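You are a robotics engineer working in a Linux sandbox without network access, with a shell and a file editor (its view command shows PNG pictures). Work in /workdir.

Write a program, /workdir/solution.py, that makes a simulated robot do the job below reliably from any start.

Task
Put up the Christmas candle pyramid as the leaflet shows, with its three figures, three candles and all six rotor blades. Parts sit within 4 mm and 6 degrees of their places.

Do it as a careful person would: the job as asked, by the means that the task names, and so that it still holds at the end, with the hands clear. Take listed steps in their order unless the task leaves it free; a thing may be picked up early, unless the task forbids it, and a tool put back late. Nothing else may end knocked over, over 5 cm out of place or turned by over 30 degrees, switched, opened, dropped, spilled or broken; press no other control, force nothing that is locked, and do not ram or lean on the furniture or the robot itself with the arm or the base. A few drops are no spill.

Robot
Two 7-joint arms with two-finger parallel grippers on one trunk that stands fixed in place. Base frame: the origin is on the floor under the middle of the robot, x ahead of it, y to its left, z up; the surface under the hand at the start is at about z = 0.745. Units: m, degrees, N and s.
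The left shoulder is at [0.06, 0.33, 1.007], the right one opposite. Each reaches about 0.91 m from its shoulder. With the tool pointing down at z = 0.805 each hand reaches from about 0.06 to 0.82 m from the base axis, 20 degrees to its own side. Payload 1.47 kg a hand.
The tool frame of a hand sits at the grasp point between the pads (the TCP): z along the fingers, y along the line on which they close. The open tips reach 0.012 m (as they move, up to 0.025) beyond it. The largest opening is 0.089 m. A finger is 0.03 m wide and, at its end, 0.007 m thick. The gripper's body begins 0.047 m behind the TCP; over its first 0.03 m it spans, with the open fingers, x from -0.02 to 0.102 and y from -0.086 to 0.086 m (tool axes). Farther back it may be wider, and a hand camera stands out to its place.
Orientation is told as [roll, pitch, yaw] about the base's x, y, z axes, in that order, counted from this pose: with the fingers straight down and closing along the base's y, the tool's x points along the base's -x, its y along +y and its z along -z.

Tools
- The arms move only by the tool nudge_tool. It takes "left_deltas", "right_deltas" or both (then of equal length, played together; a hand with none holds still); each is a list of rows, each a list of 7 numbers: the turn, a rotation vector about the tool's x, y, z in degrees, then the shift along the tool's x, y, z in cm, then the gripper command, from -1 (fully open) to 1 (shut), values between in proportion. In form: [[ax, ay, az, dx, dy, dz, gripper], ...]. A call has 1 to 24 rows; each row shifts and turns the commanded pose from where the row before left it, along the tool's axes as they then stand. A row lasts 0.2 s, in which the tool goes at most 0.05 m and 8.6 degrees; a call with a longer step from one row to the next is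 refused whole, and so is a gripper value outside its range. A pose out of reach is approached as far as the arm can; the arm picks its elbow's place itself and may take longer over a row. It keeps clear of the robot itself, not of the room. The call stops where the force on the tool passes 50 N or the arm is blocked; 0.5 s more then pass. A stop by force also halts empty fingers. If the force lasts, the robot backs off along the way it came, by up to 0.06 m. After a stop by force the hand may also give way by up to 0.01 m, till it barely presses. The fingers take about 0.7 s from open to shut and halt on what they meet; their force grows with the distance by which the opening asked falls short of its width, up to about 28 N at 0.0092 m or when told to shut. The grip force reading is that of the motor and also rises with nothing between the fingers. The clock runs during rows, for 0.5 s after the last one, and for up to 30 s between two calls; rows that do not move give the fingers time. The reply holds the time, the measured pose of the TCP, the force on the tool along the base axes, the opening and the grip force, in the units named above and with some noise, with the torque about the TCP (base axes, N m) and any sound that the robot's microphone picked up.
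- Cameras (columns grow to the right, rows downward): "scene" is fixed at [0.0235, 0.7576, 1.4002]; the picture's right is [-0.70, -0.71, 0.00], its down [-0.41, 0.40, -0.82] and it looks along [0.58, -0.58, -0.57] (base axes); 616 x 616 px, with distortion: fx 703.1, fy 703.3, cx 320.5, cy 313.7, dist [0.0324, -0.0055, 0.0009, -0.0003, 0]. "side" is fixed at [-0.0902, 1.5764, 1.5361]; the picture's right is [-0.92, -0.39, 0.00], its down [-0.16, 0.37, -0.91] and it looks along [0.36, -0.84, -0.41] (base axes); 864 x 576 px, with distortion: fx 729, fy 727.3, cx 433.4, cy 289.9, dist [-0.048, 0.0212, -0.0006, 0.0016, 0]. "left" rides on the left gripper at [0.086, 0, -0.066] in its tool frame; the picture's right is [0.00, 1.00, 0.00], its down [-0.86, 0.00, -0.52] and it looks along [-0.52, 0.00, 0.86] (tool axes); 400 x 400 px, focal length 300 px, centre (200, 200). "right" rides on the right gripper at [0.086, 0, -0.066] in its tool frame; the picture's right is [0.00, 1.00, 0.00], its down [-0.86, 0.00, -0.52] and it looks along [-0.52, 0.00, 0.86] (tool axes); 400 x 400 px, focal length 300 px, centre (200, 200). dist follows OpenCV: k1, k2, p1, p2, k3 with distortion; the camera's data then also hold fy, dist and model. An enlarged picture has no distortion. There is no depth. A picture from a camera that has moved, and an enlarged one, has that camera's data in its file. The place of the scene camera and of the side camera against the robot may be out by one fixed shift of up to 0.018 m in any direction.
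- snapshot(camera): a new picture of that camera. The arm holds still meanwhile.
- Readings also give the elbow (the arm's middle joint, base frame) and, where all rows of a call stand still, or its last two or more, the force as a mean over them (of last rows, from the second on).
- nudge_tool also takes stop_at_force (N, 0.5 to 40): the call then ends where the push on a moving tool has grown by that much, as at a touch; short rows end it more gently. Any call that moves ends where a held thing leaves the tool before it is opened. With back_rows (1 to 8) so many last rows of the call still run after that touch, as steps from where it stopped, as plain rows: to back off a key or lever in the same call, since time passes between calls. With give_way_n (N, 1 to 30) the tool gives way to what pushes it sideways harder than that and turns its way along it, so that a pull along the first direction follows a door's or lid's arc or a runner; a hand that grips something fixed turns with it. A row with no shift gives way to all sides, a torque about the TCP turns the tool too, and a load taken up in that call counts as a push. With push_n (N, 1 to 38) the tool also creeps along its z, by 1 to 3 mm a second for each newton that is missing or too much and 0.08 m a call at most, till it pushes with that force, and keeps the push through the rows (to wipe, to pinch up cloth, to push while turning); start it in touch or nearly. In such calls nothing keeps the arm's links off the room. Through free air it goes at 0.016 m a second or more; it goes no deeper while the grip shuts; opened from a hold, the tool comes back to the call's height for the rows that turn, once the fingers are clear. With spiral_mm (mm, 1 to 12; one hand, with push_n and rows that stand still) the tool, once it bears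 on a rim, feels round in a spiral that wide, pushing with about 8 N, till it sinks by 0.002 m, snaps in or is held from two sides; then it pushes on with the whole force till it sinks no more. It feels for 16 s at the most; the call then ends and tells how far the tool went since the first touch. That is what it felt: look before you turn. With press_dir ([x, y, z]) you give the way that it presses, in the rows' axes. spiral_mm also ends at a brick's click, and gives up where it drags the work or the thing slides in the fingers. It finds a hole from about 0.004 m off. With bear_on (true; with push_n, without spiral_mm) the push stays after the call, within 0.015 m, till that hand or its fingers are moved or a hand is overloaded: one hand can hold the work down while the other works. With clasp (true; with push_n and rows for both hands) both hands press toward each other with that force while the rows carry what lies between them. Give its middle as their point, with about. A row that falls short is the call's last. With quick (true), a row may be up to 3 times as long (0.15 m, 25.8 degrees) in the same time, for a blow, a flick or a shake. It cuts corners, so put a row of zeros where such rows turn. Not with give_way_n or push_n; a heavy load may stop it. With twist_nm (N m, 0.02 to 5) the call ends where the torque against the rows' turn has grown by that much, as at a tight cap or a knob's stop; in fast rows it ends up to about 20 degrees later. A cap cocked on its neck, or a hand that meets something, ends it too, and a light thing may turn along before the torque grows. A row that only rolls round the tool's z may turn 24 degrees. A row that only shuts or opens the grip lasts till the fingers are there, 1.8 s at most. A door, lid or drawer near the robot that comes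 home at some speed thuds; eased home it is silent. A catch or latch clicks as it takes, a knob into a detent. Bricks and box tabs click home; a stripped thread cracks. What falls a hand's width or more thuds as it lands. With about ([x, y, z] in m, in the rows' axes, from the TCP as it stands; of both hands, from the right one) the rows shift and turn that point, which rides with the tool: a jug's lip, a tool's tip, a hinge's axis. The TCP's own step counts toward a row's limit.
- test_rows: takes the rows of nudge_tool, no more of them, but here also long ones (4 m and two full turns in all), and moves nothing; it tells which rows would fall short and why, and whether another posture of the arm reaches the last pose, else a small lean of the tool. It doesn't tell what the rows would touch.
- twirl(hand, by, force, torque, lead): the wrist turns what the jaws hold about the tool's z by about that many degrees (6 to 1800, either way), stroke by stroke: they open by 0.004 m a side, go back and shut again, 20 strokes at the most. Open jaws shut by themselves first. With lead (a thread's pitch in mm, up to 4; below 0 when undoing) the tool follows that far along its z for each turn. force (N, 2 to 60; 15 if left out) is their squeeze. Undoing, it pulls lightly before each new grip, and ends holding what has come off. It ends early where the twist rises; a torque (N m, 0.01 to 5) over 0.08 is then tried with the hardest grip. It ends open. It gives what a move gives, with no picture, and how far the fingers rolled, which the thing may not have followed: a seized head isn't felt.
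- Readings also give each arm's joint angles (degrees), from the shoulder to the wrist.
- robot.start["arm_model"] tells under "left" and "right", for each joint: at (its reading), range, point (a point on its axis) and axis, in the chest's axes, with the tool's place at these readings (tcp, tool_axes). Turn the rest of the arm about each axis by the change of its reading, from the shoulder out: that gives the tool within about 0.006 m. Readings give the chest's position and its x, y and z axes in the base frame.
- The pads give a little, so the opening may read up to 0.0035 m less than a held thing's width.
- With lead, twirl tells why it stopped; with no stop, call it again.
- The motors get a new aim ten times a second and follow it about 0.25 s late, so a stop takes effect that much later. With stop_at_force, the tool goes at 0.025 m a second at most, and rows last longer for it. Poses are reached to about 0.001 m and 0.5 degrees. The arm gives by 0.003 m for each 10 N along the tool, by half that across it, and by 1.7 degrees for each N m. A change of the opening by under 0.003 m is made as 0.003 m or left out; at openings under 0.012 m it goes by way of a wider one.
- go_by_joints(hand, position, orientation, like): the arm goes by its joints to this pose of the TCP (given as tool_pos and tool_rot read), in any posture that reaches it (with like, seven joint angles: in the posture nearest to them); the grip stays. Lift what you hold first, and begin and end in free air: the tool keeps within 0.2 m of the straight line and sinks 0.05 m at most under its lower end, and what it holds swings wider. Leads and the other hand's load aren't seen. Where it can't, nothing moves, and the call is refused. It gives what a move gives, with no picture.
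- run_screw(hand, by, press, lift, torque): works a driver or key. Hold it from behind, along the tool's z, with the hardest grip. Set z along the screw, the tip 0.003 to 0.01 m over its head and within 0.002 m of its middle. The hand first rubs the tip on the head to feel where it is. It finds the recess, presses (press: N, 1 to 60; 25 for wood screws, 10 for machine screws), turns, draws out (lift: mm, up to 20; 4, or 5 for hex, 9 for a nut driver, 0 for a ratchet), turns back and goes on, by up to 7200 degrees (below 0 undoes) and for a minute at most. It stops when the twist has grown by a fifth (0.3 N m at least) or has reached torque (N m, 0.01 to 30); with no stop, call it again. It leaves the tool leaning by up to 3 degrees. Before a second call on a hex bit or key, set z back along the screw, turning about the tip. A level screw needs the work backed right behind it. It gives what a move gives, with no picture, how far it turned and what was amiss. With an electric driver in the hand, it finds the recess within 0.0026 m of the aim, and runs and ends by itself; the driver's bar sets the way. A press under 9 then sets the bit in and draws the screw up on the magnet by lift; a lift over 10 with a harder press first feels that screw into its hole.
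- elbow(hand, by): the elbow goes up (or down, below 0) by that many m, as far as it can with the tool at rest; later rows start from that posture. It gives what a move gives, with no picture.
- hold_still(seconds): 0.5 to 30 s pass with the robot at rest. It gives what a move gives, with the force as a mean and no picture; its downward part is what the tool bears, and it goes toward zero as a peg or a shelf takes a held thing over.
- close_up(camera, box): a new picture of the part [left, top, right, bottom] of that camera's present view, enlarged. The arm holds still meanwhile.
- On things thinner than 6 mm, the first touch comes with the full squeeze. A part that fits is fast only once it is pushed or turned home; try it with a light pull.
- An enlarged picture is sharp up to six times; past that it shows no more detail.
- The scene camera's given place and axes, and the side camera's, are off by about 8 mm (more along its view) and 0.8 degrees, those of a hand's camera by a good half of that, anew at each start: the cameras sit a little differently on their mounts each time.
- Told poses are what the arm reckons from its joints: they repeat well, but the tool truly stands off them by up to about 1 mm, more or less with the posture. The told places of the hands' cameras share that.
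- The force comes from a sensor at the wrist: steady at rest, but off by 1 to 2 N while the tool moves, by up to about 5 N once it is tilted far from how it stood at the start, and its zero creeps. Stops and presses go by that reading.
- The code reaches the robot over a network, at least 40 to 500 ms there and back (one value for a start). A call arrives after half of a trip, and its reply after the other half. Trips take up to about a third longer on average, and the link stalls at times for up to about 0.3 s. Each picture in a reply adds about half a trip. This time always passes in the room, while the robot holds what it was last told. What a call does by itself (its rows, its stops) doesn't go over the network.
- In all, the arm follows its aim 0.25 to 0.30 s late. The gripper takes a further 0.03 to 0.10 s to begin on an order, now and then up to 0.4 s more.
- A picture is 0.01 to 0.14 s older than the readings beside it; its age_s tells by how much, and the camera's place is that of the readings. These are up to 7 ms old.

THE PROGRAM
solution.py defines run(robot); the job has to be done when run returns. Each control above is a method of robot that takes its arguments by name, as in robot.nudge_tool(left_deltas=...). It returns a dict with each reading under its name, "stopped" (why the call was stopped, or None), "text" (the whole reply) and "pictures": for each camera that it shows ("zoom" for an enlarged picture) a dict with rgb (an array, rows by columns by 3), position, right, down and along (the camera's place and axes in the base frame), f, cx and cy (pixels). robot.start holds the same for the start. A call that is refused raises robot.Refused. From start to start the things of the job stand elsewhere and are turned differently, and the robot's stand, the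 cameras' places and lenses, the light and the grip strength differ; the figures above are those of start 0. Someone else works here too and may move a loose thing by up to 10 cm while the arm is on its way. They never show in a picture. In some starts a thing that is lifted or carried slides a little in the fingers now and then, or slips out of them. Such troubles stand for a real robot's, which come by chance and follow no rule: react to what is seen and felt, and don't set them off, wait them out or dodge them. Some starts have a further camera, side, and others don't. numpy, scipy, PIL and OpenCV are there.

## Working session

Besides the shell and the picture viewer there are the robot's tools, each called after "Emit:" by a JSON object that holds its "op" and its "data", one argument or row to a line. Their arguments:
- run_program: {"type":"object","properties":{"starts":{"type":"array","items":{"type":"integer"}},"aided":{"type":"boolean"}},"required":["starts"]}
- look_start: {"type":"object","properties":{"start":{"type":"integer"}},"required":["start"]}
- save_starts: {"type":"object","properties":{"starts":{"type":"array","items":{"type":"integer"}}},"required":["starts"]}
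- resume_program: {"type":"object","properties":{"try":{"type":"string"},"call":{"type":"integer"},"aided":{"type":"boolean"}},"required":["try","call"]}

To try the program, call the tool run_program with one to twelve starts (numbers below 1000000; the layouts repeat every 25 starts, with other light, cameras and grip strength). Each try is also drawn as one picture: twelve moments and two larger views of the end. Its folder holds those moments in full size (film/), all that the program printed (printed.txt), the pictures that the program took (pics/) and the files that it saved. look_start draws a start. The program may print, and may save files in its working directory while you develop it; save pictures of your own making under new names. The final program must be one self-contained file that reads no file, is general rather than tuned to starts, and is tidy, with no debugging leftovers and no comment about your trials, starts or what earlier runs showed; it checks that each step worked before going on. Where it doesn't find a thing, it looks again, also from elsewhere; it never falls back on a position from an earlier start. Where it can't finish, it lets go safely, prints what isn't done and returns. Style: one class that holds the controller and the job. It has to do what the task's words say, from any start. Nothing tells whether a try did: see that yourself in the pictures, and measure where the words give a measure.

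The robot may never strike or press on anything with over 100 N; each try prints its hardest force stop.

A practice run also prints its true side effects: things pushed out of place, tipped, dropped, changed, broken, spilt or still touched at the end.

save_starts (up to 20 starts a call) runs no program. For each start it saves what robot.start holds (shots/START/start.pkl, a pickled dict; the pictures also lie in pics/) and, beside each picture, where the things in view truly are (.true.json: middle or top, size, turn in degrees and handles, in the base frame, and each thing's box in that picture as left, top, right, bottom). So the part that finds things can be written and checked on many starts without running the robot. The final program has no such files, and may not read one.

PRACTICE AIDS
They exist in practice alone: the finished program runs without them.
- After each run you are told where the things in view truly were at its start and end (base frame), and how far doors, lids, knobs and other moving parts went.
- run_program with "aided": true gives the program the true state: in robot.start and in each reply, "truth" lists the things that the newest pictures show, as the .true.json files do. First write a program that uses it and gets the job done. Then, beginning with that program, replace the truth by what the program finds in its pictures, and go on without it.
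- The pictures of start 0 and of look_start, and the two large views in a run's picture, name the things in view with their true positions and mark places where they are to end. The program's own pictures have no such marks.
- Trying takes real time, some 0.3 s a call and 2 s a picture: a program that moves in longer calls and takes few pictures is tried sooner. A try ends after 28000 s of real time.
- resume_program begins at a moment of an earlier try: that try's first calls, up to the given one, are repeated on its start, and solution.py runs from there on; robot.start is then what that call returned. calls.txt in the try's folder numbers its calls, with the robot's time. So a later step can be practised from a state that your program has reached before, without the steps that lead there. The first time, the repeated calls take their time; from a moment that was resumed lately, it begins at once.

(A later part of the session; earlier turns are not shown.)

```bash
cd /workdir && cat src/d_find.py src/d_grip.py
```

```text
# ---------------------------------------------------------------- finding things

# Ranges of (redness, yellowness, brightness) against the table's wood, in logarithmic units.
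COLOURS = {
    "pale": [(-0.25, -0.055), (-0.12, 0.35), (-0.7, 9)], "dark": [(0.065, 0.25), (-0.25, 0.05), (-9, -0.1)],
    "red": [(0.2, 9), (-9, 0.15), (-9, 9)], "green": [(-9, -0.35), (-0.04, 0.3), (-9, 9)],
    "blue": [(-0.2, 0.0), (-0.55, -0.25), (-9, 0.1)], "white": [(-0.07, 0.03), (-0.25, -0.12), (0.05, 9)],
    "black": [(-0.12, 0.03), (-0.35, -0.12), (-9, 0.1)], "brass": [(-9, 0.1), (0.25, 9), (-9, 9)],
    "steel": [(-0.2, 0.1), (-0.4, 0.1), (-9, 9)]}
SIGHT_LINES = np.array([polar(np.sqrt(1 - z * z), 137.508 * i) + z * UP
                        for i, z in enumerate(np.linspace(-0.99, 0.99, 120))])
PROBES = 128
NEAR_EDGE = 0.35
FIXTURES = ("plinth", "frame tray", "blade tray", "leaflet")
KIT = dict.fromkeys(FIXTURES, 1) | {"turntable": 1, "hub": 1, "yoke": 1, "blade": 6, "candle": 3, "fir": 2, "snowman": 1,
                                    "pillar": 3, "shaft": 1}
RODS = ("candle", "pillar", "shaft")
FIGURES = ("snowman", "fir")
# The merit from which a find counts as sure; small and pale things show less of themselves.
SURE = dict.fromkeys(KIT, 0.14) | {"yoke": 0.12, "candle": 0.09, "fir": 0.1, "snowman": 0.09, "pillar": 0.06, "shaft": 0.125}
# The share of its edges that pictures must confirm for a thing to be there.
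SEEN = 0.42
# The trays' racks: what they can hold, and where.
RACKS = [("frame tray", ("pillar", "shaft"), [shift(0.1003, y, 0.007) for y in np.linspace(-0.09, 0.09, 4)]),
         ("blade tray", ("candle", *FIGURES), [shift(-0.104, y, 0.0065) for y in np.linspace(-0.1035, 0.1035, 6)]),
         ("blade tray", ("blade",), [shift(x, y, 0.0207) @ turn("z", -90) @ turn("y", 3) @ turn("x", -3)
                                     for x, y in product((-0.034, 0.032, 0.098), (-0.014, 0.108))])]
# Turns after which a thing looks much the same, but is the other way round.
TWINS = {kind: shift(0, 0, 2 * height * MM) @ turn("x", 180)
         for kind, height in (("blade", 5.2), ("candle", 27), ("shaft", 56))}


def make_view(rgb, pose, f, centre, tool, gap):
    """A picture with its camera, and the fingers and their load that hide part of it."""
    return Record(rgb=rgb, tone=cv2.GaussianBlur(np.log(rgb.astype(np.float32) + 25), (0, 0), 0.7), pose=pose, f=f,
                  centre=centre, tool=tool, gap=gap, hand=[(FINGER, tool @ side) for side in finger_poses(gap)], load=[])


def tints(view):
    red, green, blue = np.moveaxis(view.tone, -1, 0)
    return np.dstack([red - green - 0.65 * (green - blue), green - blue, (red + green + blue) / 3])


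def table_tint(views):
    """The colour of the table's wood as a camera renders it."""
    values = np.vstack([tints(view)[::3, ::3].reshape(-1, 3) for view in views])
    return np.median(values[(np.abs(values[:, 0] - 0.07) < 0.1) & (np.abs(values[:, 1] - 0.27) < 0.17)], 0)


def blank(mask, view, points):
    """Clears the part of a mask that the points enclose."""
    points = points[apply(inverse(view.pose), points)[:, 2] > 0.01]
    if len(points):
        cv2.fillConvexPoly(mask, cv2.convexHull(project(view, points).astype(np.int32)), 0)


def study(view, wood):
    """Gives a view its maps: colours, edges by direction (coarse to fine), and what the hand leaves free."""
    tint = tints(view) - wood
    colours = [np.exp(-0.5 * np.sum(((tint - np.clip(tint, *np.transpose(ranges))) / [0.025, 0.05, 0.15]) ** 2, -1))
               for ranges in COLOURS.values()]
    right, down = (cv2.Sobel(view.tone, cv2.CV_32F, *order) / 4 for order in ((1, 0), (0, 1)))
    slopes = [norm(right * np.sin(angle) - down * np.cos(angle)) for angle in np.arange(8) * np.pi / 8]
    peak = cv2.dilate(np.max(slopes, 0), np.ones((3, 3), np.uint8)) + 1e-6
    edges = []
    for across, lengthwise in zip(slopes, np.roll(slopes, 4, 0)):
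        strength = np.maximum(across - 1.5 * lengthwise, 0) ** 2
        edges.append((strength / (strength + 0.06 ** 2) * (across / peak) ** 3).astype(np.float32))
    levels = []
    for width in (4, 2, 1):
        wide = [cv2.GaussianBlur(cv2.dilate(e, np.ones((2 * width - 1,) * 2, np.uint8)), (0, 0), 0.6 * width)
                for e in edges]
        levels.append([e - 0.6 * cv2.GaussianBlur(e, (0, 0), 3 + 3 * width) for e in wide])
    free = np.ones(view.rgb.shape[:2], np.uint8)
    knuckles = hand_balls(view.gap)[len(HAND_BALLS):].reshape(2, -1, 4)
    for (_, pose), balls in zip(view.hand, knuckles[::-1]):
        rims = (balls[:, None, :3] + 1.4 * balls[:, None, 3:] * SIGHT_LINES).reshape(-1, 3)
        for points in (apply(pose, FINGER_POINTS), apply(view.tool, rims)):
            blank(free, view, points)
    for shape, pose in view.load:
        blank(free, view, apply(pose, shape.skin))
    free = cv2.erode(free, np.ones((7, 7), np.uint8), borderValue=0)
    view.maps = Record(colours=np.float16(colours), edges=np.float16(levels), free=free)


def explain(view, thing):
    """Takes the edges and the face of a known thing out of the search for others."""
    if thing.kind == "leaflet":
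        blank(view.maps.free, view, apply(thing.pose, thing.shape.edges[:, 0]))
    points, ways = visible_edges(view, thing.shape, thing.pose, (), 3000)
    pixels = project(view, points)
    bins = heading(project(view, points + MM * ways) - pixels) / 22.5
    height, width = view.maps.free.shape
    for direction in range(8):
        x, y = np.round(pixels[np.abs((bins - direction + 4) % 8 - 4) < 1.4]).astype(int).T
        away = np.ones((height, width), np.uint8)
        away[y, x] = 0
        away = cv2.distanceTransform(away, cv2.DIST_L2, 3) - (3 if "tray" in thing.kind else 0)
        for level, reach in zip(view.maps.edges, (5, 3.5, 2.5)):
            level[direction][away < reach] = 0
    for colour in set(thing.shape.colours):
        pixels = project(view, apply(thing.pose, thing.shape.skin[thing.shape.colours == colour]))
        x, y = np.round(pixels[framed(view, pixels)]).astype(int).T
        face = np.zeros((height, width), np.uint8)
        face[y, x] = 1
        chances = view.maps.colours[list(COLOURS).index(colour)]
        np.minimum(chances, 1 - 0.65 * cv2.dilate(face, np.ones((7, 7), np.uint8)), chances, casting="unsafe")


def main_colour(shape):
    names, counts = np.unique(shape.colours, return_counts=True)
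    return names[np.argmax(counts)]


def probes(shape, lines):
    """Test points for each sight line: just outside the outline, on the faces, and on the edges (in pairs)."""
    if not hasattr(shape, "probes"):
        shape.probes = np.full((len(SIGHT_LINES), 4, PROBES, 3), np.nan, np.float32)
        shape.labels = np.full((len(SIGHT_LINES), 2, PROBES), list(COLOURS).index(main_colour(shape)))
    luck, alone = np.random.default_rng(0), [(shape, np.eye(4))]
    for line in np.unique(lines[np.isnan(shape.probes[lines, 0, 0, 0])]):
        way = SIGHT_LINES[line]
        eye, edges = shape.middle + 2 * way, shape.edges
        weight = norm(np.cross(edges[:, 1], way)) * ((edges[:, 2] @ way) * (edges[:, 3] @ way) <= 0)
        edges = edges[luck.choice(len(edges), 3 * PROBES, p=weight / weight.sum())]
        halo = edges[:, 0] + unit(np.cross(edges[:, 1], way)) * luck.choice([-5 * MM, 5 * MM], (len(edges), 1))
        halo = halo[~hidden(halo - 2 * shape.radius * unit(eye - halo), eye, alone)]
        edges = edges[~hidden(edges[:, 0], eye, alone)]
        faces = luck.choice(len(shape.skin), 6 * PROBES)
        faces = faces[luck.random(len(faces)) < shape.distance(shape.skin[faces] + 1.5 * MM * way) / (1.5 * MM) + 0.02]
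        faces = np.resize(faces[~hidden(shape.skin[faces], eye, alone)], PROBES)
        shape.probes[line] = [np.resize(points, (PROBES, 3))
                              for points in (halo, shape.skin[faces], edges[:, 0], edges[:, 0] + MM * edges[:, 1])]
        shape.labels[line, 1] = [list(COLOURS).index(colour) for colour in shape.colours[faces]]
    return shape.probes, shape.labels


def likeness(shape, poses, views, level):
    """How well the views show the shape at each of the poses, by its outline and its colours."""
    count = PROBES >> (2 - level)
    sums, seen = np.zeros((2, len(poses), 3))
    middles = apply(poses, shape.middle[None])[:, 0]
    for view in views:
        sights, (height, width) = view.pose[:3, 3] - middles, view.maps.free.shape
        shown = np.flatnonzero(framed(view, project(view, middles), -view.f * shape.radius / norm(sights)[:, None]))
        for batch in np.array_split(shown, len(shown) // 3000 + 1):
            lines = np.argmax(np.sum(poses[batch, :3, :3] * sights[batch, :, None], 1) @ SIGHT_LINES.T, 1)
            points, labels = probes(shape, lines)
            points = apply(np.float32(inverse(view.pose) @ poses[batch]), points[lines, :, :count].reshape(-1, 4 * count, 3))
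            scale = float(view.f) / np.maximum(points[..., 2], MM)
            x, y = (np.reshape(points[..., i] * scale + float(view.centre[i]), (-1, 4, count)) for i in (0, 1))
            way = (np.arctan2(y[:, 3] - y[:, 2], x[:, 3] - x[:, 2]) * (8 / np.pi) + 8.5).astype(np.int32) & 7
            spot = (np.clip(y[:, :3] + 0.5, 0, height - 1).astype(np.int32) * width
                    + np.clip(x[:, :3] + 0.5, 0, width - 1).astype(np.int32))
            free = view.maps.free.take(spot)
            values = np.hstack([view.maps.colours.take(labels[lines, :, :count] * (height * width) + spot[:, :2]),
                                view.maps.edges[level].take(way[:, None] * (height * width) + spot[:, 2:])])
            sums[batch] += np.mean(np.float32(values) * free, 2)
            seen[batch] += np.mean(free, 2)
    halo, colour, edge = (sums / (seen + [0.01, 0.25, 0.25])).T
    return (edge + 0.06) * (colour + 0.25) * (1 - 0.7 * halo)


def region(centre, reach, ceiling=0.035, fallen=False):
    """Where to search: how far from a centre, how high above the table, and whether things may lie any way."""
    return Record(centre=centre, reach=reach, ceiling=ceiling, fallen=fallen)


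def resting_turns(kind, count, fallen, luck):
    """Random ways in which a thing of that kind may stand or lie."""
    roll, pitch, lies = np.zeros(count), np.zeros(count), luck.random(count) < 0.6
    if kind == "blade":
        roll[lies] = luck.choice([-32, -32, -32, 148, 58, -122], lies.sum()) + luck.normal(0, 12, lies.sum())
        pitch[lies] = luck.uniform(-8, 14, lies.sum())
    elif kind in FIGURES:
        pitch[lies] = luck.uniform(60, 115, lies.sum())
    elif kind in RODS:
        pitch[lies] = luck.normal(90, 6, lies.sum())
    elif kind not in FIXTURES:
        pitch[lies] = (135 if kind == "hub" else 25) * luck.random(lies.sum()) ** 3
    poses = np.tile(np.eye(4), (count, 1, 1))
    poses[:, :3, :3] = Rotation.from_euler("xyz", np.c_[roll, pitch, luck.uniform(0, 360, count)], degrees=True).as_matrix()
    if fallen and kind not in FIXTURES:
        poses[::2, :3, :3] = Rotation.from_quat(luck.normal(size=(len(poses[::2]), 4))).as_matrix()
    return poses


def plausibility(kind, poses):
    """A factor that marks down the tilts at which a thing seldom comes to rest."""
    tilt = angle_between(poses[..., :3, 2], UP)
    if kind == "blade":
        return np.where(tilt < 100, 1.0, 0.8)
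    lying = (kind in FIGURES + RODS) & (tilt > 58) & (tilt < 120)
    return np.where((tilt < 9) | lying, 1.0, 0.65)


def lowest(shape, poses):
    """How far above the table the shape's lowest point is at each pose."""
    if not hasattr(shape, "hull"):
        shape.hull = shape.skin[np.unique(np.argmax(shape.skin @ np.vstack([SIGHT_LINES, -UP]).T, 0))]
    return (poses[..., 2, :3] @ shape.hull.T).min(-1) + poses[..., 2, 3] - TABLE


def first_poses(kind, views, count, where, luck):
    """Resting poses that put a point of the thing on a pixel of its colour, near an edge."""
    shape, poses = SHAPES[kind], resting_turns(kind, count, where.fallen, luck)
    colour = main_colour(shape)
    weights = []
    for view in views:
        chance = np.float32(view.maps.colours[list(COLOURS).index(colour)]) ** 3
        # A patch far larger than the thing gets no more guesses than a patch of its size.
        size = int(4 * shape.radius * view.f / (view.pose[2, 3] - TABLE))
        weights.append(chance * view.maps.free * np.clip(np.float32(view.maps.edges[0]).max(0), 0.01, 0.3)
                       / (0.05 + cv2.blur(chance, (size, size))))
    weights = np.array(weights, float) + 1e-9
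    index, y, x = np.unravel_index(luck.choice(weights.size, count, p=weights.ravel() / weights.sum()), weights.shape)
    heights = where.ceiling * luck.random(count) ** (1.5 if where.fallen else 3)
    poses[:, 2, 3] = (kind not in FIXTURES) * heights - lowest(shape, poses)
    points = apply(poses, luck.choice(shape.skin[shape.colours == colour], (count, 1)))[:, 0]
    for i, view in enumerate(views):
        mine, eye = index == i, view.pose[:3, 3]
        rays = np.c_[(np.c_[x[mine], y[mine]] - view.centre) / view.f, np.ones(mine.sum())] @ view.pose[:3, :3].T
        poses[mine, :3, 3] += eye + rays * (points[mine, 2:] - eye[2]) / np.minimum(rays[:, 2:], -0.05) - points[mine]
    return poses


def candidates(kind, views, where, luck):
    """The likeliest poses of things of one kind in a region, bred from random guesses."""
    shape = SHAPES[kind]
    poses = first_poses(kind, views, 120000 if where.fallen else 30000, where, luck)
    tilts = 0.0 if kind in FIXTURES else 1.0
    for scatter, level, kept, brood in ((8, 0, 400, 16), (5, 0, 200, 24), (3.5, 0, 120, 30), (2.5, 1, 80, 40),
                                        (1.8, 1, 50, 50), (1.2, 1, 40, 60), (0.8, 2, 30, 60), (0, 2, 30, 0)):
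        middles = apply(poses, shape.middle[None])[:, 0]
        lift = lowest(shape, poses)
        near = np.flatnonzero((norm((middles - where.centre)[:, :2]) < where.reach) & (lift > -4 * MM)
                              & (lift < where.ceiling) & (middles[:, :2] @ unit(where.centre[:2]) > NEAR_EDGE))
        poses, middles = poses[near], middles[near]
        scores = likeness(shape, poses, views, level) * plausibility(kind, poses)
        order = np.argsort(-scores)[:40 * kept]
        niches = np.c_[middles[order, :2] / (8 * MM + 0.1 * shape.radius), 1.6 * poses[order, :3, 2]]
        if kind == "blade" or kind in FIXTURES:
            niches = np.c_[niches, 1.6 * poses[order, :2, 0]]
        best = order[np.sort(np.unique(np.round(niches), axis=0, return_index=True)[1])[:kept]]
        if not brood or not len(best):
            return poses[best]
        parents, pivots = np.repeat(poses[best], brood, 0), np.repeat(middles[best], brood, 0)
        steps = luck.normal(0, scatter * MM, (len(parents), 6)) * luck.uniform(0.3, 1.2, (len(parents), 1))
        steps *= [1, 1, 0.2 + 0.6 * tilts, tilts, tilts, 1]
        turns = Rotation.from_rotvec(steps[:, 3:] * 1.5 / shape.radius).as_matrix()
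        parents[:, :3, :3] = turns @ parents[:, :3, :3]
        parents[:, :3, 3] = (turns @ (parents[:, :3, 3] - pivots)[..., None])[..., 0] + pivots + steps[:, :3]
        poses = np.vstack([poses[best], parents])


def overlap(shape, pose, things):
    """The share of a shape's surface that lies on or inside other things."""
    points = apply(pose, shape.skin[::len(shape.skin) // 300 + 1])
    return np.mean(clearance(dots(points)[:, None], things, 0.01, table=False) < 1.0 * MM)


def appraise(kind, pose, views, known):
    """The thing that the views show near a guessed pose, with the merit of the find."""
    shape, tilts = SHAPES[kind], 0.2 if kind in FIXTURES else 4
    sights = [(view, shape, np.eye(4)) for view in views
              if framed(view, project(view, apply(pose, shape.middle)), -view.f * shape.radius / 0.4)]
    pose, support = fit(sights, pose, (2, 2, 3, tilts, tilts, 3),
                        others=[(thing.shape, thing.pose) for thing in known if thing.kind not in FIXTURES])
    return Record(kind=kind, shape=shape, pose=pose, parent=None, seat=None, failures=0, moves=0, spins=0, presses=0,
                  merit=support * likeness(shape, pose[None], views, 2)[0] * plausibility(kind, pose))


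def detect(kind, views, where, known, count, luck):
    """About count things of one kind that the views show apart from the known ones, the clearest first."""
    shape, found, tried = SHAPES[kind], [], []
    for pose in candidates(kind, views, where, luck):
        if len(tried) < 3 + 2 * count and overlap(shape, pose, known + tried) < 0.45:
            tried.append(appraise(kind, pose, views, known))
    tried.sort(key=lambda thing: -thing.merit)
    if kind in TWINS:
        tried += [appraise(kind, thing.pose @ TWINS[kind], views, known) for thing in tried[:count + 1]]
    for thing in sorted(tried, key=lambda thing: -thing.merit):
        borne = clearance(dots(apply(thing.pose, shape.skin)), known) < 12 * MM or lowest(shape, thing.pose) < 0.035
        if borne and overlap(shape, thing.pose, known + found) < 0.45 and lowest(shape, thing.pose) > -5 * MM:
            found.append(thing)
    return found


def in_racks(wanted, views, known):
    """Things of the wanted kinds that the views show in the racks of the known trays, the clearest first."""
    found = []
    for (holder, kinds, places), tray_seen in product(RACKS, known):
        for kind, place in product([kind for kind in kinds if kind in wanted], places if tray_seen.kind == holder else ()):
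            thing = appraise(kind, tray_seen.pose @ place, views, known)
            off = inverse(tray_seen.pose @ place) @ thing.pose
            if thing.merit > 0.6 * SURE[kind] and norm(off[:3, 3]) < 6 * MM and angle_between(off[:3, 2], UP) < 8:
                found.append(thing)
    return sorted(found, key=lambda thing: -thing.merit)


# ---------------------------------------------------------------- grips and seats

ORDER = (("turntable",), FIGURES, ("candle",), ("pillar",), ("shaft",), ("yoke",), ("hub",), ("blade",))


def seating(holder, places, depth, free=None):
    """What takes a part, its places there, and the heights above them at which it enters and is free (mm)."""
    return Record(holder=holder, places=places, depth=depth * MM, free=(free or depth) * MM)


SEATS = {"turntable": seating("plinth", around(0, 18, 1), 9),
         **dict.fromkeys(FIGURES, seating("turntable", around(32, 3, 3), 8)),
         "candle": seating("plinth", around(77, 18, 3), 13), "pillar": seating("plinth", around(66, 6, 3, 60), 10),
         "shaft": seating("turntable", around(0, 14, 1), 20), "yoke": seating("plinth", around(0, 123, 1, 60), 10, 33),
         "hub": seating("shaft", around(0, 112.2, 1), 11), "blade": seating("hub", around(18, 14, 6), 11)}
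# How far each holder may be from where it was last seen (mm along, and degrees about, x, y and z).
PLAY = {"plinth": (2, 2, 1.5, 0.3, 0.3, 1), "turntable": (2, 2, 1.5, 0.5, 0.5, 5), "shaft": (2, 2, 1.5, 1, 1, 1),
        "hub": (2, 2, 1.5, 3, 3, 5)}
LYING = {**dict.fromkeys(FIGURES, turn("y", 94)), **dict.fromkeys(RODS, turn("y", 90)), "blade": turn("y", 10) @ turn("x", -32)}
DROOP = turn("y", 4)
KEYED = ("yoke", "blade")
TIP = tip_depth(0.014)
PADS = shift(0, 0, TIP - 0.01)
BACK_OFF = shift(0, 0, -0.045)
LIFT = 0.03
SLACK = 4 * MM


def rod_grips(low, high, width):
    """Grips across a round part, with the pads on its band from low to high (mm)."""
    band, grips = np.linspace(low, high, 30)[:, None] * MM * UP, []
    for pitch, depth, aside in product(range(-135, 136, 15), (3.5, 5.5, 9, 14), (-12.5, -6.5, 0, 6.5, 12.5)):
        pose = shift(*band.mean(0)) @ leaning(0, pitch) @ shift(aside * MM, 0, depth * MM - TIP)
        local = apply(inverse(pose), band) / MM
        inset = np.minimum(14.6 - np.abs(local[:, 0]), TIP / MM - 1 - local[:, 2])
        if inset.max() > (2.4 if high - low < 5 else 1.9):
            cost = 2 / min(inset.max(), 7) + 3 / (4 + (high - low) * np.mean(inset > 0)) + 0.01 * abs(aside)
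            grips.append(Record(pose=pose, width=width * MM, cost=cost + min(((pitch - 25) / 65) ** 2, 2), exact=True))
    return grips


def bar_grips(first, last, height, width, places, floors, roll=0):
    """Grips with the pads' lower corners on the sides of a bar that runs along x (mm).

    A rolled grip holds the bar by its edges, which is good enough only for moving it aside.
    """
    face = MM * np.array(list(product(np.arange(first, last), [0], np.arange(0.5, height))))
    rolled = shift(0, 0, height / 2 * MM) @ turn("x", roll) @ shift(0, 0, -height / 2 * MM)
    across, grips = np.abs(rolled[1, 1:3]) @ [width, height] * MM, []
    for azimuth, pitch, x, z in product((0, 180), (-25, -15, 5, 15, 25, 35, 45, 55), places, floors):
        pose = shift(x * MM, 0, z * MM) @ leaning(azimuth, pitch) @ shift(np.sign(pitch) * 16 * MM, 0, -TIP)
        local = apply(inverse(pose), face)
        area = np.sum((np.abs(local[:, 0]) < 14.6 * MM) & (local[:, 2] < TIP - MM))
        if area > 30:
            grips.append(Record(pose=rolled @ pose, width=across, exact=not roll,
                                cost=60 / area + ((pitch - 30) / 60) ** 2 + bool(roll)))
    return grips


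def usable(kind, grips):
    """The grips in which only the pads touch the part."""
    part = [Record(shape=SHAPES[kind], pose=np.eye(4))]
    balls = carried(np.array([grip.pose for grip in grips]), whole_hand(grips[0].width + 3 * MM))
    return [grip for grip, gap in zip(grips, clearance(balls, part, table=False)) if gap > 1.1 * MM]


GRIPS = {kind: [grip for grips in sorts for grip in usable(kind, grips)] for kind, sorts in {
    "turntable": [rod_grips(17, 33, 22)], "fir": [rod_grips(15.5, 17.5, 26.9), rod_grips(28, 30, 24)],
    "snowman": [rod_grips(17, 25, 24), rod_grips(37, 47.5, 20)], "candle": [rod_grips(28, 50, 14)],
    "pillar": [rod_grips(97, 117, 14)], "shaft": [rod_grips(89, 111, 10)], "hub": [rod_grips(29.5, 37.5, 15.8)],
    "yoke": [bar_grips(15, 55, 8, 15.6, (22, 28, 34, 40, 46), (1.5,))],
    "blade": [bar_grips(-4, 23, 10.3, 8.8, range(-4, 23, 3), (-2, 1.5, 4)),
              *[bar_grips(-4, 23, 10.3, 8.8, (-4, 2, 8, 14, 20), (-1, 2), roll) for roll in (-30, 30, 60)]]}.items()}


def spins(kind):
    """Turns about a part's own axis after which it looks, or serves, the same."""
    return np.array(around(0, 0, {"blade": 1, "yoke": 3}.get(kind, 24)))


def levelled(kind, pose):
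    """The pose; that of a round part is spun about its axis until its y is level."""
    return pose @ turn("z", heading(pose[2, :2])) if kind not in KEYED and abs(pose[2, 2]) < 0.95 else pose


def tilt(pose):
    return angle_between(pose[:3, 2], UP)


def twist(a, b):
    """The turn from one pose to another, as a rotation vector in the first one's axes."""
    return Rotation.from_matrix(a[:3, :3].T @ b[..., :3, :3]).as_rotvec()


def squeeze(gaps):
    """A cost for passing things this closely; infinite where it would mean touching them."""
    return np.where(gaps > MM, 1.5 * np.exp(-np.maximum(gaps - MM, 0) / (3 * MM)), np.inf)
```

```bash
cd /workdir && cat src/c_arm.py tmp/dev.py tmp/m1.py tmp/tv.sh; ls runs runs/023*
```

```text
# ---------------------------------------------------------------- arms and hands

TOOL_DOWN = np.diag([-1.0, 1.0, -1.0, 1.0])
WIDEST = 88.8 * MM
CAMERA = shift(0.086, 0, -0.066) @ turn("y", -31.1) @ turn("z", 90)
FINGER = body([prism(rounded(box(-14.66, 14.66, -38.3, -1), [2.83] * 4), 0.09, 2.5, "black"),
               prism(rounded(box(-16.08, 16.08, -39.73, 0), [0, 0, 3.68, 3.68]), 2, 7, "black"),
               prism(rounded(box(-8, 8, -50, -6.52), [0, 0, 7.9, 7.9]), 6, 14, "black")])
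FINGER_POINTS = thinned(np.vstack([FINGER.edges[:, 0], thinned(FINGER.skin, 6 * MM)]), 3 * MM)
# Balls (x, y, z, radius in mm, tool axes) round the gripper's body, its rear box and its camera.
HAND_BALLS = MM * np.array(
    [(x, y, -54, 9) for x in (-14, 23) for y in range(-40, 41, 16)]
    + [(4, y, -72, 27) for y in (-25, 0, 25)] + [(2, y, -100, 35) for y in (-17, 17)]
    + [(0, y, -130, 38) for y in (-10, 10)] + [(0, 0, -165, 45), (0, 0, -205, 48), (0, 0, -250, 50)]
    + [(-43, y, z, 17) for y in (-7, 7) for z in (-91, -108)]
    + [(92, 0, -81, 22), (70, 0, -100, 10), (52, 0, -112, 12)])


def tip_depth(gap):
    """How far the fingertips reach beyond the TCP at this opening."""
    return np.sqrt(0.055 ** 2 - (gap / 2 - 0.009) ** 2) - 0.0299


def finger_poses(gap):
    return [turn("z", side) @ shift(0, -gap / 2, tip_depth(gap)) @ turn("x", 90) for side in (0, 180)]


def hand_balls(gap):
    """Balls round the hand without its fingers."""
    root = np.array([0, gap / 2 + 0.011, tip_depth(gap) - 0.045, 0.011])
    knuckle = np.array([0, 0.049 + 0.43 * gap * (1.15 - 2.2 * gap), -0.044 - 3.0 * gap ** 2, 0.009])
    links = np.linspace(root, knuckle, 4)
    return np.vstack([HAND_BALLS, links, links * [1, -1, 1, 1]])


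def hand_bodies(tool, gap):
    """The fingers and the rest of a hand, as (shape, pose) bodies that hide things."""
    balls = hand_balls(gap)
    rest = Record(distance=lambda p: np.min(norm(p[:, None] - balls[:, :3]) - balls[:, 3], 1), middle=-0.15 * UP, radius=0.16)
    return [(FINGER, tool @ pose) for pose in finger_poses(gap)] + [(rest, tool)]


def whole_hand(gap):
    """Dots on the fingers, and balls with a margin round the rest of the hand."""
    return np.vstack([dots(apply(pose, FINGER_POINTS)) for pose in finger_poses(gap)] + [hand_balls(gap) + [0, 0, 0, 2 * MM]])


def hand_sketch(gap):
    """A few dots on the fingertips and a few balls on the body: the parts that mostly are in the way."""
    corners = MM * np.array([(x, y, z) for x, y in ((-15, -1.1), (0, 0), (15, -1.1)) for z in (0.1, 7)])
    balls = hand_balls(gap) + [0, 0, 0, 2 * MM]
    return np.vstack([dots(apply(pose, corners)) for pose in finger_poses(gap)]
                     + [balls[balls[:, 3] > 16 * MM], balls[-8::4], balls[-5::4]])


def leaning(azimuth, pitch):
    """The tool pointing down and, by pitch, toward azimuth, which is also the camera's side."""
    return turn("z", azimuth) @ turn("y", -pitch) @ turn("x", 180)


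def arm_chain(start, hand):
    model = start["arm_model"][hand]
    chest, tool = shift(*start["chest position"]), shift(*model["tcp"])
    chest[:3, :3], tool[:3, :3] = np.transpose(start["chest axes"]), np.transpose(model["tool_axes"])
    limits = np.radians(model["range"]) + np.radians([6, -6])
    limits[1, 0], limits[3] = np.radians(-60), np.radians([38, 165])
    return Record(rest=np.radians(model["at"]), low=limits[:, 0], high=limits[:, 1], tool=chest @ tool,
                  points=apply(chest, np.array(model["point"])), axes=unit(np.array(model["axis"])) @ chest[:3, :3].T)


def forward(arm, joints):
    """Tool poses, and the joints' places and axes, for rows of joint angles."""
    frame = np.tile(np.eye(4), (len(joints), 1, 1))
    places, axes = [], []
    for point, axis, angles in zip(arm.points, arm.axes, (joints - arm.rest).T[..., None, None]):
        places.append(frame[:, :3, :3] @ point + frame[:, :3, 3])
        axes.append(frame[:, :3, :3] @ axis)
        cross = np.cross(np.eye(3), axis)
        frame[:, :3, :3] = frame[:, :3, :3] @ (np.eye(3) + np.sin(angles) * cross + (1 - np.cos(angles)) * cross @ cross)
        frame[:, :3, 3] = places[-1] - frame[:, :3, :3] @ point
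    return frame @ arm.tool, np.stack(places, 1), np.stack(axes, 1)


def first_guess(arm, poses):
    """Elbow-up joint angles that point the arm at the poses and turn the hand their way."""
    joints = np.tile(np.radians([0, 15, 0, 105, 0, 50, 0]), (len(poses), 1))
    wrists = poses[:, :3, 3] - 0.25 * poses[:, :3, 2]
    joints[:, 0] = np.radians(heading(wrists - arm.points[0])) * arm.axes[0, 2]
    tools, _, axes = forward(arm, joints)
    change = np.swapaxes(tools[:, :3, :3], 1, 2) @ poses[:, :3, :3]
    twist = np.arctan2(change[:, 1, 0] - change[:, 0, 1], change[:, 0, 0] + change[:, 1, 1])
    joints[:, 6] = twist * np.sum(axes[:, 6] * tools[:, :3, 2], 1)
    return joints


def solve(arm, poses, seeds=None):
    """Joint angles for the poses, and how awkward each posture is (infinite where none is found)."""
    poses = np.reshape(poses, (-1, 4, 4))
    joints = first_guess(arm, poses) if seeds is None else np.array(np.broadcast_to(seeds, (len(poses), 7)))
    strain, freedom = np.full(len(poses), np.inf), np.array([1, 1, 0.35, 1, 1, 1, 1])
    live = np.flatnonzero(norm(poses[:, :3, 3] - 0.247 * poses[:, :3, 2] - arm.points[0]) < 0.72)
    for damping in np.geomspace(3e-3, 1e-5, 24):
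        if not len(live):
            break
        tools, places, axes = forward(arm, joints[live])
        twist = Rotation.from_matrix(poses[live, :3, :3] @ np.swapaxes(tools[:, :3, :3], 1, 2)).as_rotvec()
        error = np.hstack([poses[live, :3, 3] - tools[:, :3, 3], 0.25 * twist])
        slopes = np.dstack([np.cross(axes, tools[:, None, :3, 3] - places), 0.25 * axes]) * freedom[:, None]
        square = np.swapaxes(slopes, 1, 2) @ slopes
        there = norm(error) < 0.3 * MM
        room = np.minimum(joints[live] - arm.low, arm.high - joints[live])[there]
        strain[live[there]] = (np.sum(np.exp(-room / 0.15), 1) + 0.25 * np.sum(joints[live[there]][:, [2, 4]] ** 2, 1)
                               + 0.01 / np.sqrt(np.linalg.eigvalsh(square[there])[:, 0] + 1e-6))
        step = (slopes @ np.linalg.solve(square + damping * np.eye(6), error[..., None]))[~there, :, 0] * freedom
        live = live[~there]
        step *= 0.5 / np.maximum(np.abs(step).max(1, keepdims=True), 0.5)
        joints[live] = np.clip(joints[live] + step, arm.low, arm.high)
    return joints, strain


def link_balls(arm, joints):
    """Balls round the forearm and upper arm, for rows of joint angles."""
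    _, places, axes = forward(arm, joints)
    shoulder, elbow, wrist = places[:, 0], places[:, 3], places[:, 4]
    back = axes[:, 4] * np.sign(np.sum(axes[:, 4] * (elbow - wrist), 1))[:, None]
    middles = [wrist + back * gone for gone in np.linspace(0, 0.3, 6)]
    middles += [elbow + (shoulder - elbow) * share for share in (0, 0.25, 0.5)]
    return np.pad(np.stack(middles, 1), ((0, 0), (0, 0), (0, 1)), constant_values=0.065)


def carried(poses, balls):
    """Balls given in a frame, at each of that frame's poses."""
    middles = apply(poses, balls[..., :3])
    return np.concatenate([middles, np.broadcast_to(balls[..., 3:], middles.shape[:-1] + (1,))], -1)


def dots(points, radius=0.0):
    return np.pad(points, ((0, 0), (0, 1)), constant_values=radius)


def clearance(balls, things, horizon=0.03, table=True):
    """For each row of balls, the least gap to the table and to the things, up to horizon."""
    gaps = np.minimum(balls[..., 2] - balls[..., 3] - (TABLE if table else -np.inf), horizon)
    low = (balls[..., :3] - balls[..., 3:]).reshape(-1, 3).min(0, initial=np.inf)
    high = (balls[..., :3] + balls[..., 3:]).reshape(-1, 3).max(0, initial=-np.inf)
    for thing in things:
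        middle, extent = apply(thing.pose, thing.shape.middle), np.abs(thing.pose[:3, :3]) @ thing.shape.half + horizon
        if np.any((middle + extent < low) | (middle - extent > high)):
            continue
        near = norm(balls[..., :3] - middle) - balls[..., 3] - thing.shape.radius < gaps
        local = apply(inverse(thing.pose), balls[near][:, :3])
        rough = norm(np.maximum(np.abs(local - thing.shape.middle) - thing.shape.half, 0)) - balls[near][:, 3]
        close = rough < gaps[near]
        rough[close] = thing.shape.distance(local[close]) - balls[near][close, 3]
        gaps[near] = np.minimum(gaps[near], rough)
    return gaps.min(-1)


def mount_error(sights):
    """The displacement of the fingers as a hand camera sees them, and how well it is confirmed."""
    error, _ = max((fit(sights, shift(0, 0, depth * MM), (3, 3, 5, 0.5, 0.5, 0.5), CAMERA)
                    for depth in (0, -6, 6, -12, 12)), key=lambda result: result[1])
    error, _ = fit(sights, error, (2, 2, 3, 0.7, 0.7, 0.7), CAMERA)
    return fit(sights, error, (2, 2, 3, 1, 1, 1), CAMERA, search=False)


# ======================================================== development only
import pickle, time, traceback, base64, zlib
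TRACE = open('trace.txt', 'w'); PICS = []; FITS = []; T0 = time.time(); CALLS = [0]; B = [None]; TRUTH = {}
def p6(T): return ' '.join(f'{v:.1f}' for v in np.r_[T[:3, 3] * 1e3, Rotation.from_matrix(T[:3, :3]).as_euler('xyz', degrees=True)])
def log(*a): print(f'[{CALLS[0]} {time.time() - T0:.0f}s c{time.process_time():.0f}]', *a, file=TRACE, flush=True)
class Proxy:
    def __init__(s, r): s.r = r; s.start = r.start; s.Refused = r.Refused
    def __getattr__(s, n):
        def call(**k):
            CALLS[0] += 1
            try: out = getattr(s.r, n)(**k)
            except s.Refused as e: CALLS[0] -= 1; log('   REFUSED', n, str(e)[:300], {a: np.round(v, 3).tolist() for a, v in k.items() if a in ('position', 'orientation', 'like')}); raise
            if out.get('stopped'): log('   stop', n, str(out['stopped'])[:70], [out[h + '_ft_force'] for h in HANDS if h + '_deltas' in k or k.get('hand') == h])
            if 'truth' in out and out['pictures']: TRUTH[CALLS[0]] = out['truth']
            heard = [l for l in out['text'].split('\n') if any(w in l for w in ('heard', 'sound', 'thud', 'click', 'crack'))]
            if heard: log('   SOUND', heard)
            return out
        return call
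NAMES = {id(s): k for k, s in SHAPES.items()}; NAMES[id(FINGER)] = 'finger'
_fit = fit; QUIET = [0]
def fit(sights, pose, spread, frame=None, others=(), search=True):
    out, sup = _fit(sights, pose, spread, frame, others, search)
    if sights and not QUIET[0] and hasattr(sights[0][0], 'n') and (NAMES[id(sights[0][1])] != 'finger' or len(sights) == 2):
        d = out @ inverse(pose); m = apply(pose @ sights[0][2], sights[0][1].middle)
        log(f'  fit#{len(FITS)}', NAMES[id(sights[0][1])], 'p', sorted({v.n for v, _, _ in sights}), f'sup {sup:.2f} by', ((apply(d, m) - m) * 1e3).round(1), Rotation.from_matrix(d[:3, :3]).as_rotvec(degrees=True).round(1), '->', p6(out))
        FITS.append(dict(sights=[(v.n, NAMES[id(s)], o) for v, s, o in sights], start=pose, pose=out, spread=spread, frame=frame, others=[(NAMES[id(s)], p) for s, p in others if id(s) in NAMES], poses={v.n: v.pose for v, _, _ in sights}))
    return out, sup
def brief(ts): return [(t.kind[:7], round(float(t.merit), 2), *(t.pose[:3, 3] * 1e3).round().astype(int).tolist(), round(tilt(t.pose))) for t in ts]
def quiet(f, tell):
    def g(*a):
        QUIET[0] += 1
        try: out = f(*a)
        finally: QUIET[0] -= 1
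        if not QUIET[0]: tell(out, *a)
        return out
    return g
detect = quiet(detect, lambda o, kind, views, *a: log('  detect', kind, [v.n for v in views][::max(1, len(views) - 1)], [b[1:] for b in brief(o[:a[2] + 1])]))
in_racks = quiet(in_racks, lambda o, *a: log('  racks', brief(o)))
appraise = quiet(appraise, lambda o, *a: log('  appraise', brief([o])))
def wrap(name, before=None, after=None):
    if not hasattr(PyramidBuilder, name): return
    old = getattr(PyramidBuilder, name)
    def new(s, *a, **k):
        if before: before(s, *a, **k)
        try: out = old(s, *a, **k)
        except Setback as e:
            if not hasattr(e, 'told'): e.told = 1; log('SETBACK in', name, ':', e)
            raise
        if after: after(s, out, *a, **k)
        return out
    setattr(PyramidBuilder, name, new)
def keep(s, v, hand, *a):
    v.n = len(PICS); PICS.append(dict(jpg=cv2.imencode('.png', v.rgb)[1], pose=v.pose, f=v.f, centre=v.centre, tool=v.tool, gap=v.gap, hand=hand, call=CALLS[0], load=(s.held[hand].kind, s.held[hand].in_hand.copy()) if s.held[hand] else None))
wrap('picture', after=keep)
wrap('calibrate', after=lambda s, o, h: log('calibrate', h, round(o[1], 2), p6(o[0])))
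def desc(T): return f'az{heading(T[:3, 2]):.0f} lean{angle_between(T[:3, 2], -UP):.0f}{"" if T[2, 0] > -.05 else " camlow"}'
wrap('take', before=lambda s, p: log('TAKE', p.thing.kind, p6(p.thing.pose), p.hand, f'cost {p.cost:.1f} w{p.width * 1e3:.0f}', desc(p.thing.pose @ p.grip), '' if p.stop is None else 'STOP ' + p6(p.stop)), after=lambda s, o, p: log('  lifted gap', s.gap(p.hand), 'F', s.force(p.hand)))
def off(s, h, g): return p6(inverse(g) @ s.load_pose(h))
wrap('insert', before=lambda s, h, g: log('  insert', desc(s.tool(h)), 'seat', p6(g), 'from', off(s, h, g), 'F', s.force(h)), after=lambda s, o, h, g: log('  inserted', o, off(s, h, g), 'F', s.force(h)))
wrap('spin', before=lambda s, p, a: log('SPIN', a, p.hand, f'cost {p.cost:.1f}', desc(p.thing.pose @ p.grip)), after=lambda s, o, p, a: log('  spun', p6(p.thing.pose)))
wrap('let_go', before=lambda s, h, w: log('  letgo gap', s.gap(h), 'F', s.force(h)))
wrap('check_grip', after=lambda s, o, v: o or log('  SLID?'))
wrap('measure_grip', before=lambda s, vs: setattr(s.held[vs[0].side], 'was', s.held[vs[0].side].gripped), after=lambda s, o, vs: log('  MEASURED', len(vs), p6(inverse(s.held[vs[0].side].was) @ s.held[vs[0].side].gripped)))
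_slide = PyramidBuilder.slide; PECKS = []
def slide(s, h, way, step=10 * MM, touch=None):
    o = _slide(s, h, way, step, touch)
    if touch in (3.5, 7) and s.held[h] and GOAL: PECKS.append((inverse(GOAL[0]) @ s.load_pose(h))[:3, 3].dot(1e3 * np.eye(3)).round(1).tolist())
    return o
PyramidBuilder.slide = slide; GOAL = []
wrap('insert', before=lambda s, h, g: (GOAL.insert(0, g), PECKS.clear()), after=lambda s, o, h, g: log('  pecks', PECKS))
wrap('put_down', before=lambda s, h: log('PUTDOWN', s.held[h].kind))
wrap('verify', after=lambda s, o, h, t, *a: log('  VERIFIED', t.kind, t.parent is not None))
wrap('enter', after=lambda s, o, t, v: any(t is x for x in s.things) and log('  ENTER', brief([t]), 'seated' if t.parent else ''))
wrap('check_rotor', before=lambda s: log('CHECK ROTOR'), after=lambda s, o: log('  rotor', p6(s.all_of('hub')[0].pose), [p6(inverse(s.all_of('hub')[0].pose @ t.seat) @ t.pose) for t in s.all_of('blade') if t.parent]))
wrap('check_assembly', before=lambda s: log('CHECK ASSEMBLY'))
wrap('press_home', before=lambda s, p: log('PRESS', p.thing.kind))
wrap('search', before=lambda s: log('SEARCH', s.missing(), len(s.clues)))
wrap('lose', before=lambda s, t: log('LOSE', t.kind))
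wrap('look_again', before=lambda s, t: log('LOOK AGAIN', t.kind))
for n in ('place', 'move', 'swing', 'nudge', 'outlook', 'fetch', 'check_load'): wrap(n)
def state_of(b):
    ix = {id(t): i for i, t in enumerate(b.things)}
    d = {k: v for k, v in b.__dict__.items() if k not in ('robot', 'state', 'things', 'held', 'busy_with') and not callable(v)}
    d['things'] = [{**{k: v for k, v in t.__dict__.items() if k != 'shape'}, 'parent': ix.get(id(t.parent))} for t in b.things]
    d['held'] = {h: ix.get(id(t)) for h, t in b.held.items()}; d['calls'] = CALLS[0]
    return d
def checkpoint(b, tag=''):
    pickle.dump(state_of(b), open(f'ck{CALLS[0]}.pkl', 'wb')); dump(b) if len(PICS) > getattr(dump, 'n', 0) + 25 else None
def dump(b):
    dump.n = len(PICS); pickle.dump(dict(pics=PICS, fits=FITS, state=state_of(b), truth=TRUTH), open('log.pkl', 'wb'))
def restore(robot, d):
    b = PyramidBuilder.__new__(PyramidBuilder)
    CALLS[0] = d.pop('calls'); b.__dict__.update(d); b.robot = robot; b.state = robot.start; b.busy_with = None; b.finished = False
    b.things = [Record(shape=SHAPES[t['kind']], **t) for t in d['things']]
    for t in b.things: t.spins = getattr(t, 'spins', 0); t.presses = getattr(t, 'presses', 0); t.parent = None if t.parent is None else b.things[t.parent]
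    b.held = {h: None if i is None else b.things[i] for h, i in d['held'].items()}
    return b
STEPS = [0]; SETBACKS = []
class Enough(Exception): pass
def before_step(s):
    checkpoint(s); STEPS[0] += 1
    if len(SETBACKS) >= MOST_SETBACKS or time.time() - T0 > MOST_TIME or DONE(s): raise Enough()
wrap('advance', before=before_step)
wrap('recover', before=lambda s: SETBACKS.append(1))
MOST_SETBACKS = 10; MOST_TIME = 6500; DONE = lambda s: False
def run(robot):
    robot = Proxy(robot)
    b = B[0] = restore(robot, pickle.loads(zlib.decompress(base64.b64decode(RESUME)))) if RESUME else PyramidBuilder(robot)
    if RESUME: b.get_ready = lambda: None
    try: main(b)
    except Enough: log('ENOUGH'); print('dev stop')
    except BaseException: log(traceback.format_exc()); print(traceback.format_exc()[-300:])
    finally: dump(b); log('end')
def main(b):
    b.run()
#!/bin/bash
# tv.sh RUN from to [pattern to drop]
awk -v a=$2 -v b=$3 '{n=substr($1,2)+0; if(n>=a&&n<=b) print}' /workdir/runs/$1/trace.txt | grep -v "${4:-zzzz}" | sed -E 's/^\[([0-9]+) [0-9]+s c[0-9]+\] +/\1 /; s/stop nudge_tool stopped in (row [0-9]+) \([a-z]+ hand\): the force on the tool changed by[a-z ]*/touch \1 /; s/ +/ /g' | cut -c1-${W:-170}
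runs:
002_start1
004_start0
005_start0
006_start0
007_start0
008_start0
009_start0
010_start20
011_start0
012_start0
013_start0
013_start23
014_start25
014_start26
014_start27
014_start30
014_start31
014_start33
014_start36
014_start38
014_start40
014_start43
014_start46
014_start48
015_start20
015_start46
016_start20
017_start25
017_start27
017_start45
017_start46
018_start25
018_start27
018_start45
019_start25
020_start25
021_start25
022_start50
022_start52
022_start61
022_start70
022_start71
022_start73
023_start52
023_start61
023_start64
023_start70

runs/023_start52:
calls.txt
ck116.pkl
ck130.pkl
ck147.pkl
ck164.pkl
ck196.pkl
ck212.pkl
ck238.pkl
ck252.pkl
ck270.pkl
ck281.pkl
ck29.pkl
ck299.pkl
ck311.pkl
ck329.pkl
ck344.pkl
ck361.pkl
ck373.pkl
ck391.pkl
ck404.pkl
ck421.pkl
ck432.pkl
ck450.pkl
ck464.pkl
ck478.pkl
ck492.pkl
ck509.pkl
ck524.pkl
ck539.pkl
ck552.pkl
ck571.pkl
ck584.pkl
ck602.pkl
ck615.pkl
ck635.pkl
ck649.pkl
ck663.pkl
ck679.pkl
ck698.pkl
ck711.pkl
ck738.pkl
ck85.pkl
ck97.pkl
film
film.png
log.pkl
pics
printed.txt
solution.py
trace.txt

runs/023_start61:
calls.txt
ck132.pkl
ck238.pkl
ck249.pkl
ck266.pkl
ck280.pkl
ck29.pkl
ck297.pkl
ck310.pkl
ck326.pkl
ck445.pkl
ck533.pkl
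film
film.png
log.pkl
pics
printed.txt
solution.py
trace.txt

runs/023_start64:
calls.txt
ck114.pkl
ck127.pkl
ck153.pkl
ck166.pkl
ck182.pkl
ck195.pkl
ck225.pkl
ck239.pkl
ck264.pkl
ck29.pkl
ck291.pkl
ck307.pkl
ck330.pkl
ck344.pkl
ck369.pkl
ck382.pkl
ck400.pkl
ck412.pkl
ck438.pkl
ck463.pkl
ck475.pkl
ck493.pkl
ck506.pkl
ck525.pkl
ck538.pkl
ck554.pkl
ck569.pkl
ck586.pkl
ck600.pkl
ck625.pkl
ck637.pkl
ck638.pkl
ck648.pkl
ck654.pkl
ck664.pkl
ck677.pkl
ck698.pkl
ck707.pkl
ck717.pkl
ck724.pkl
ck734.pkl
ck739.pkl
ck783.pkl
ck799.pkl
ck819.pkl
ck834.pkl
ck852.pkl
ck86.pkl
ck866.pkl
ck879.pkl
ck886.pkl
ck896.pkl
ck909.pkl
ck916.pkl
ck930.pkl
ck944.pkl
ck971.pkl
ck983.pkl
ck99.pkl
film
film.png
log.pkl
pics
printed.txt
solution.py
trace.txt

runs/023_start70:
calls.txt
ck1024.pkl
ck1029.pkl
ck1065.pkl
ck1070.pkl
ck1136.pkl
ck1141.pkl
ck1147.pkl
ck1183.pkl
ck1188.pkl
ck1239.pkl
ck124.pkl
ck1244.pkl
ck1250.pkl
ck1286.pkl
ck1291.pkl
ck1327.pkl
ck1332.pkl
ck137.pkl
ck1383.pkl
ck1388.pkl
ck1397.pkl
ck1462.pkl
ck1468.pkl
ck1504.pkl
ck1509.pkl
ck163.pkl
ck176.pkl
ck204.pkl
ck214.pkl
ck247.pkl
ck259.pkl
ck277.pkl
ck28.pkl
ck290.pkl
ck311.pkl
ck324.pkl
ck342.pkl
ck353.pkl
ck378.pkl
ck390.pkl
ck408.pkl
ck421.pkl
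ck438.pkl
ck450.pkl
ck469.pkl
ck483.pkl
ck499.pkl
ck512.pkl
ck527.pkl
ck542.pkl
ck561.pkl
ck576.pkl
ck584.pkl
ck599.pkl
ck626.pkl
ck641.pkl
ck668.pkl
ck680.pkl
ck707.pkl
ck727.pkl
ck740.pkl
ck758.pkl
ck773.pkl
ck802.pkl
ck839.pkl
ck844.pkl
ck86.pkl
ck895.pkl
ck900.pkl
ck906.pkl
ck942.pkl
ck947.pkl
ck98.pkl
ck983.pkl
ck988.pkl
film
film.png
log.pkl
pics
printed.txt
solution.py
trace.txt
```

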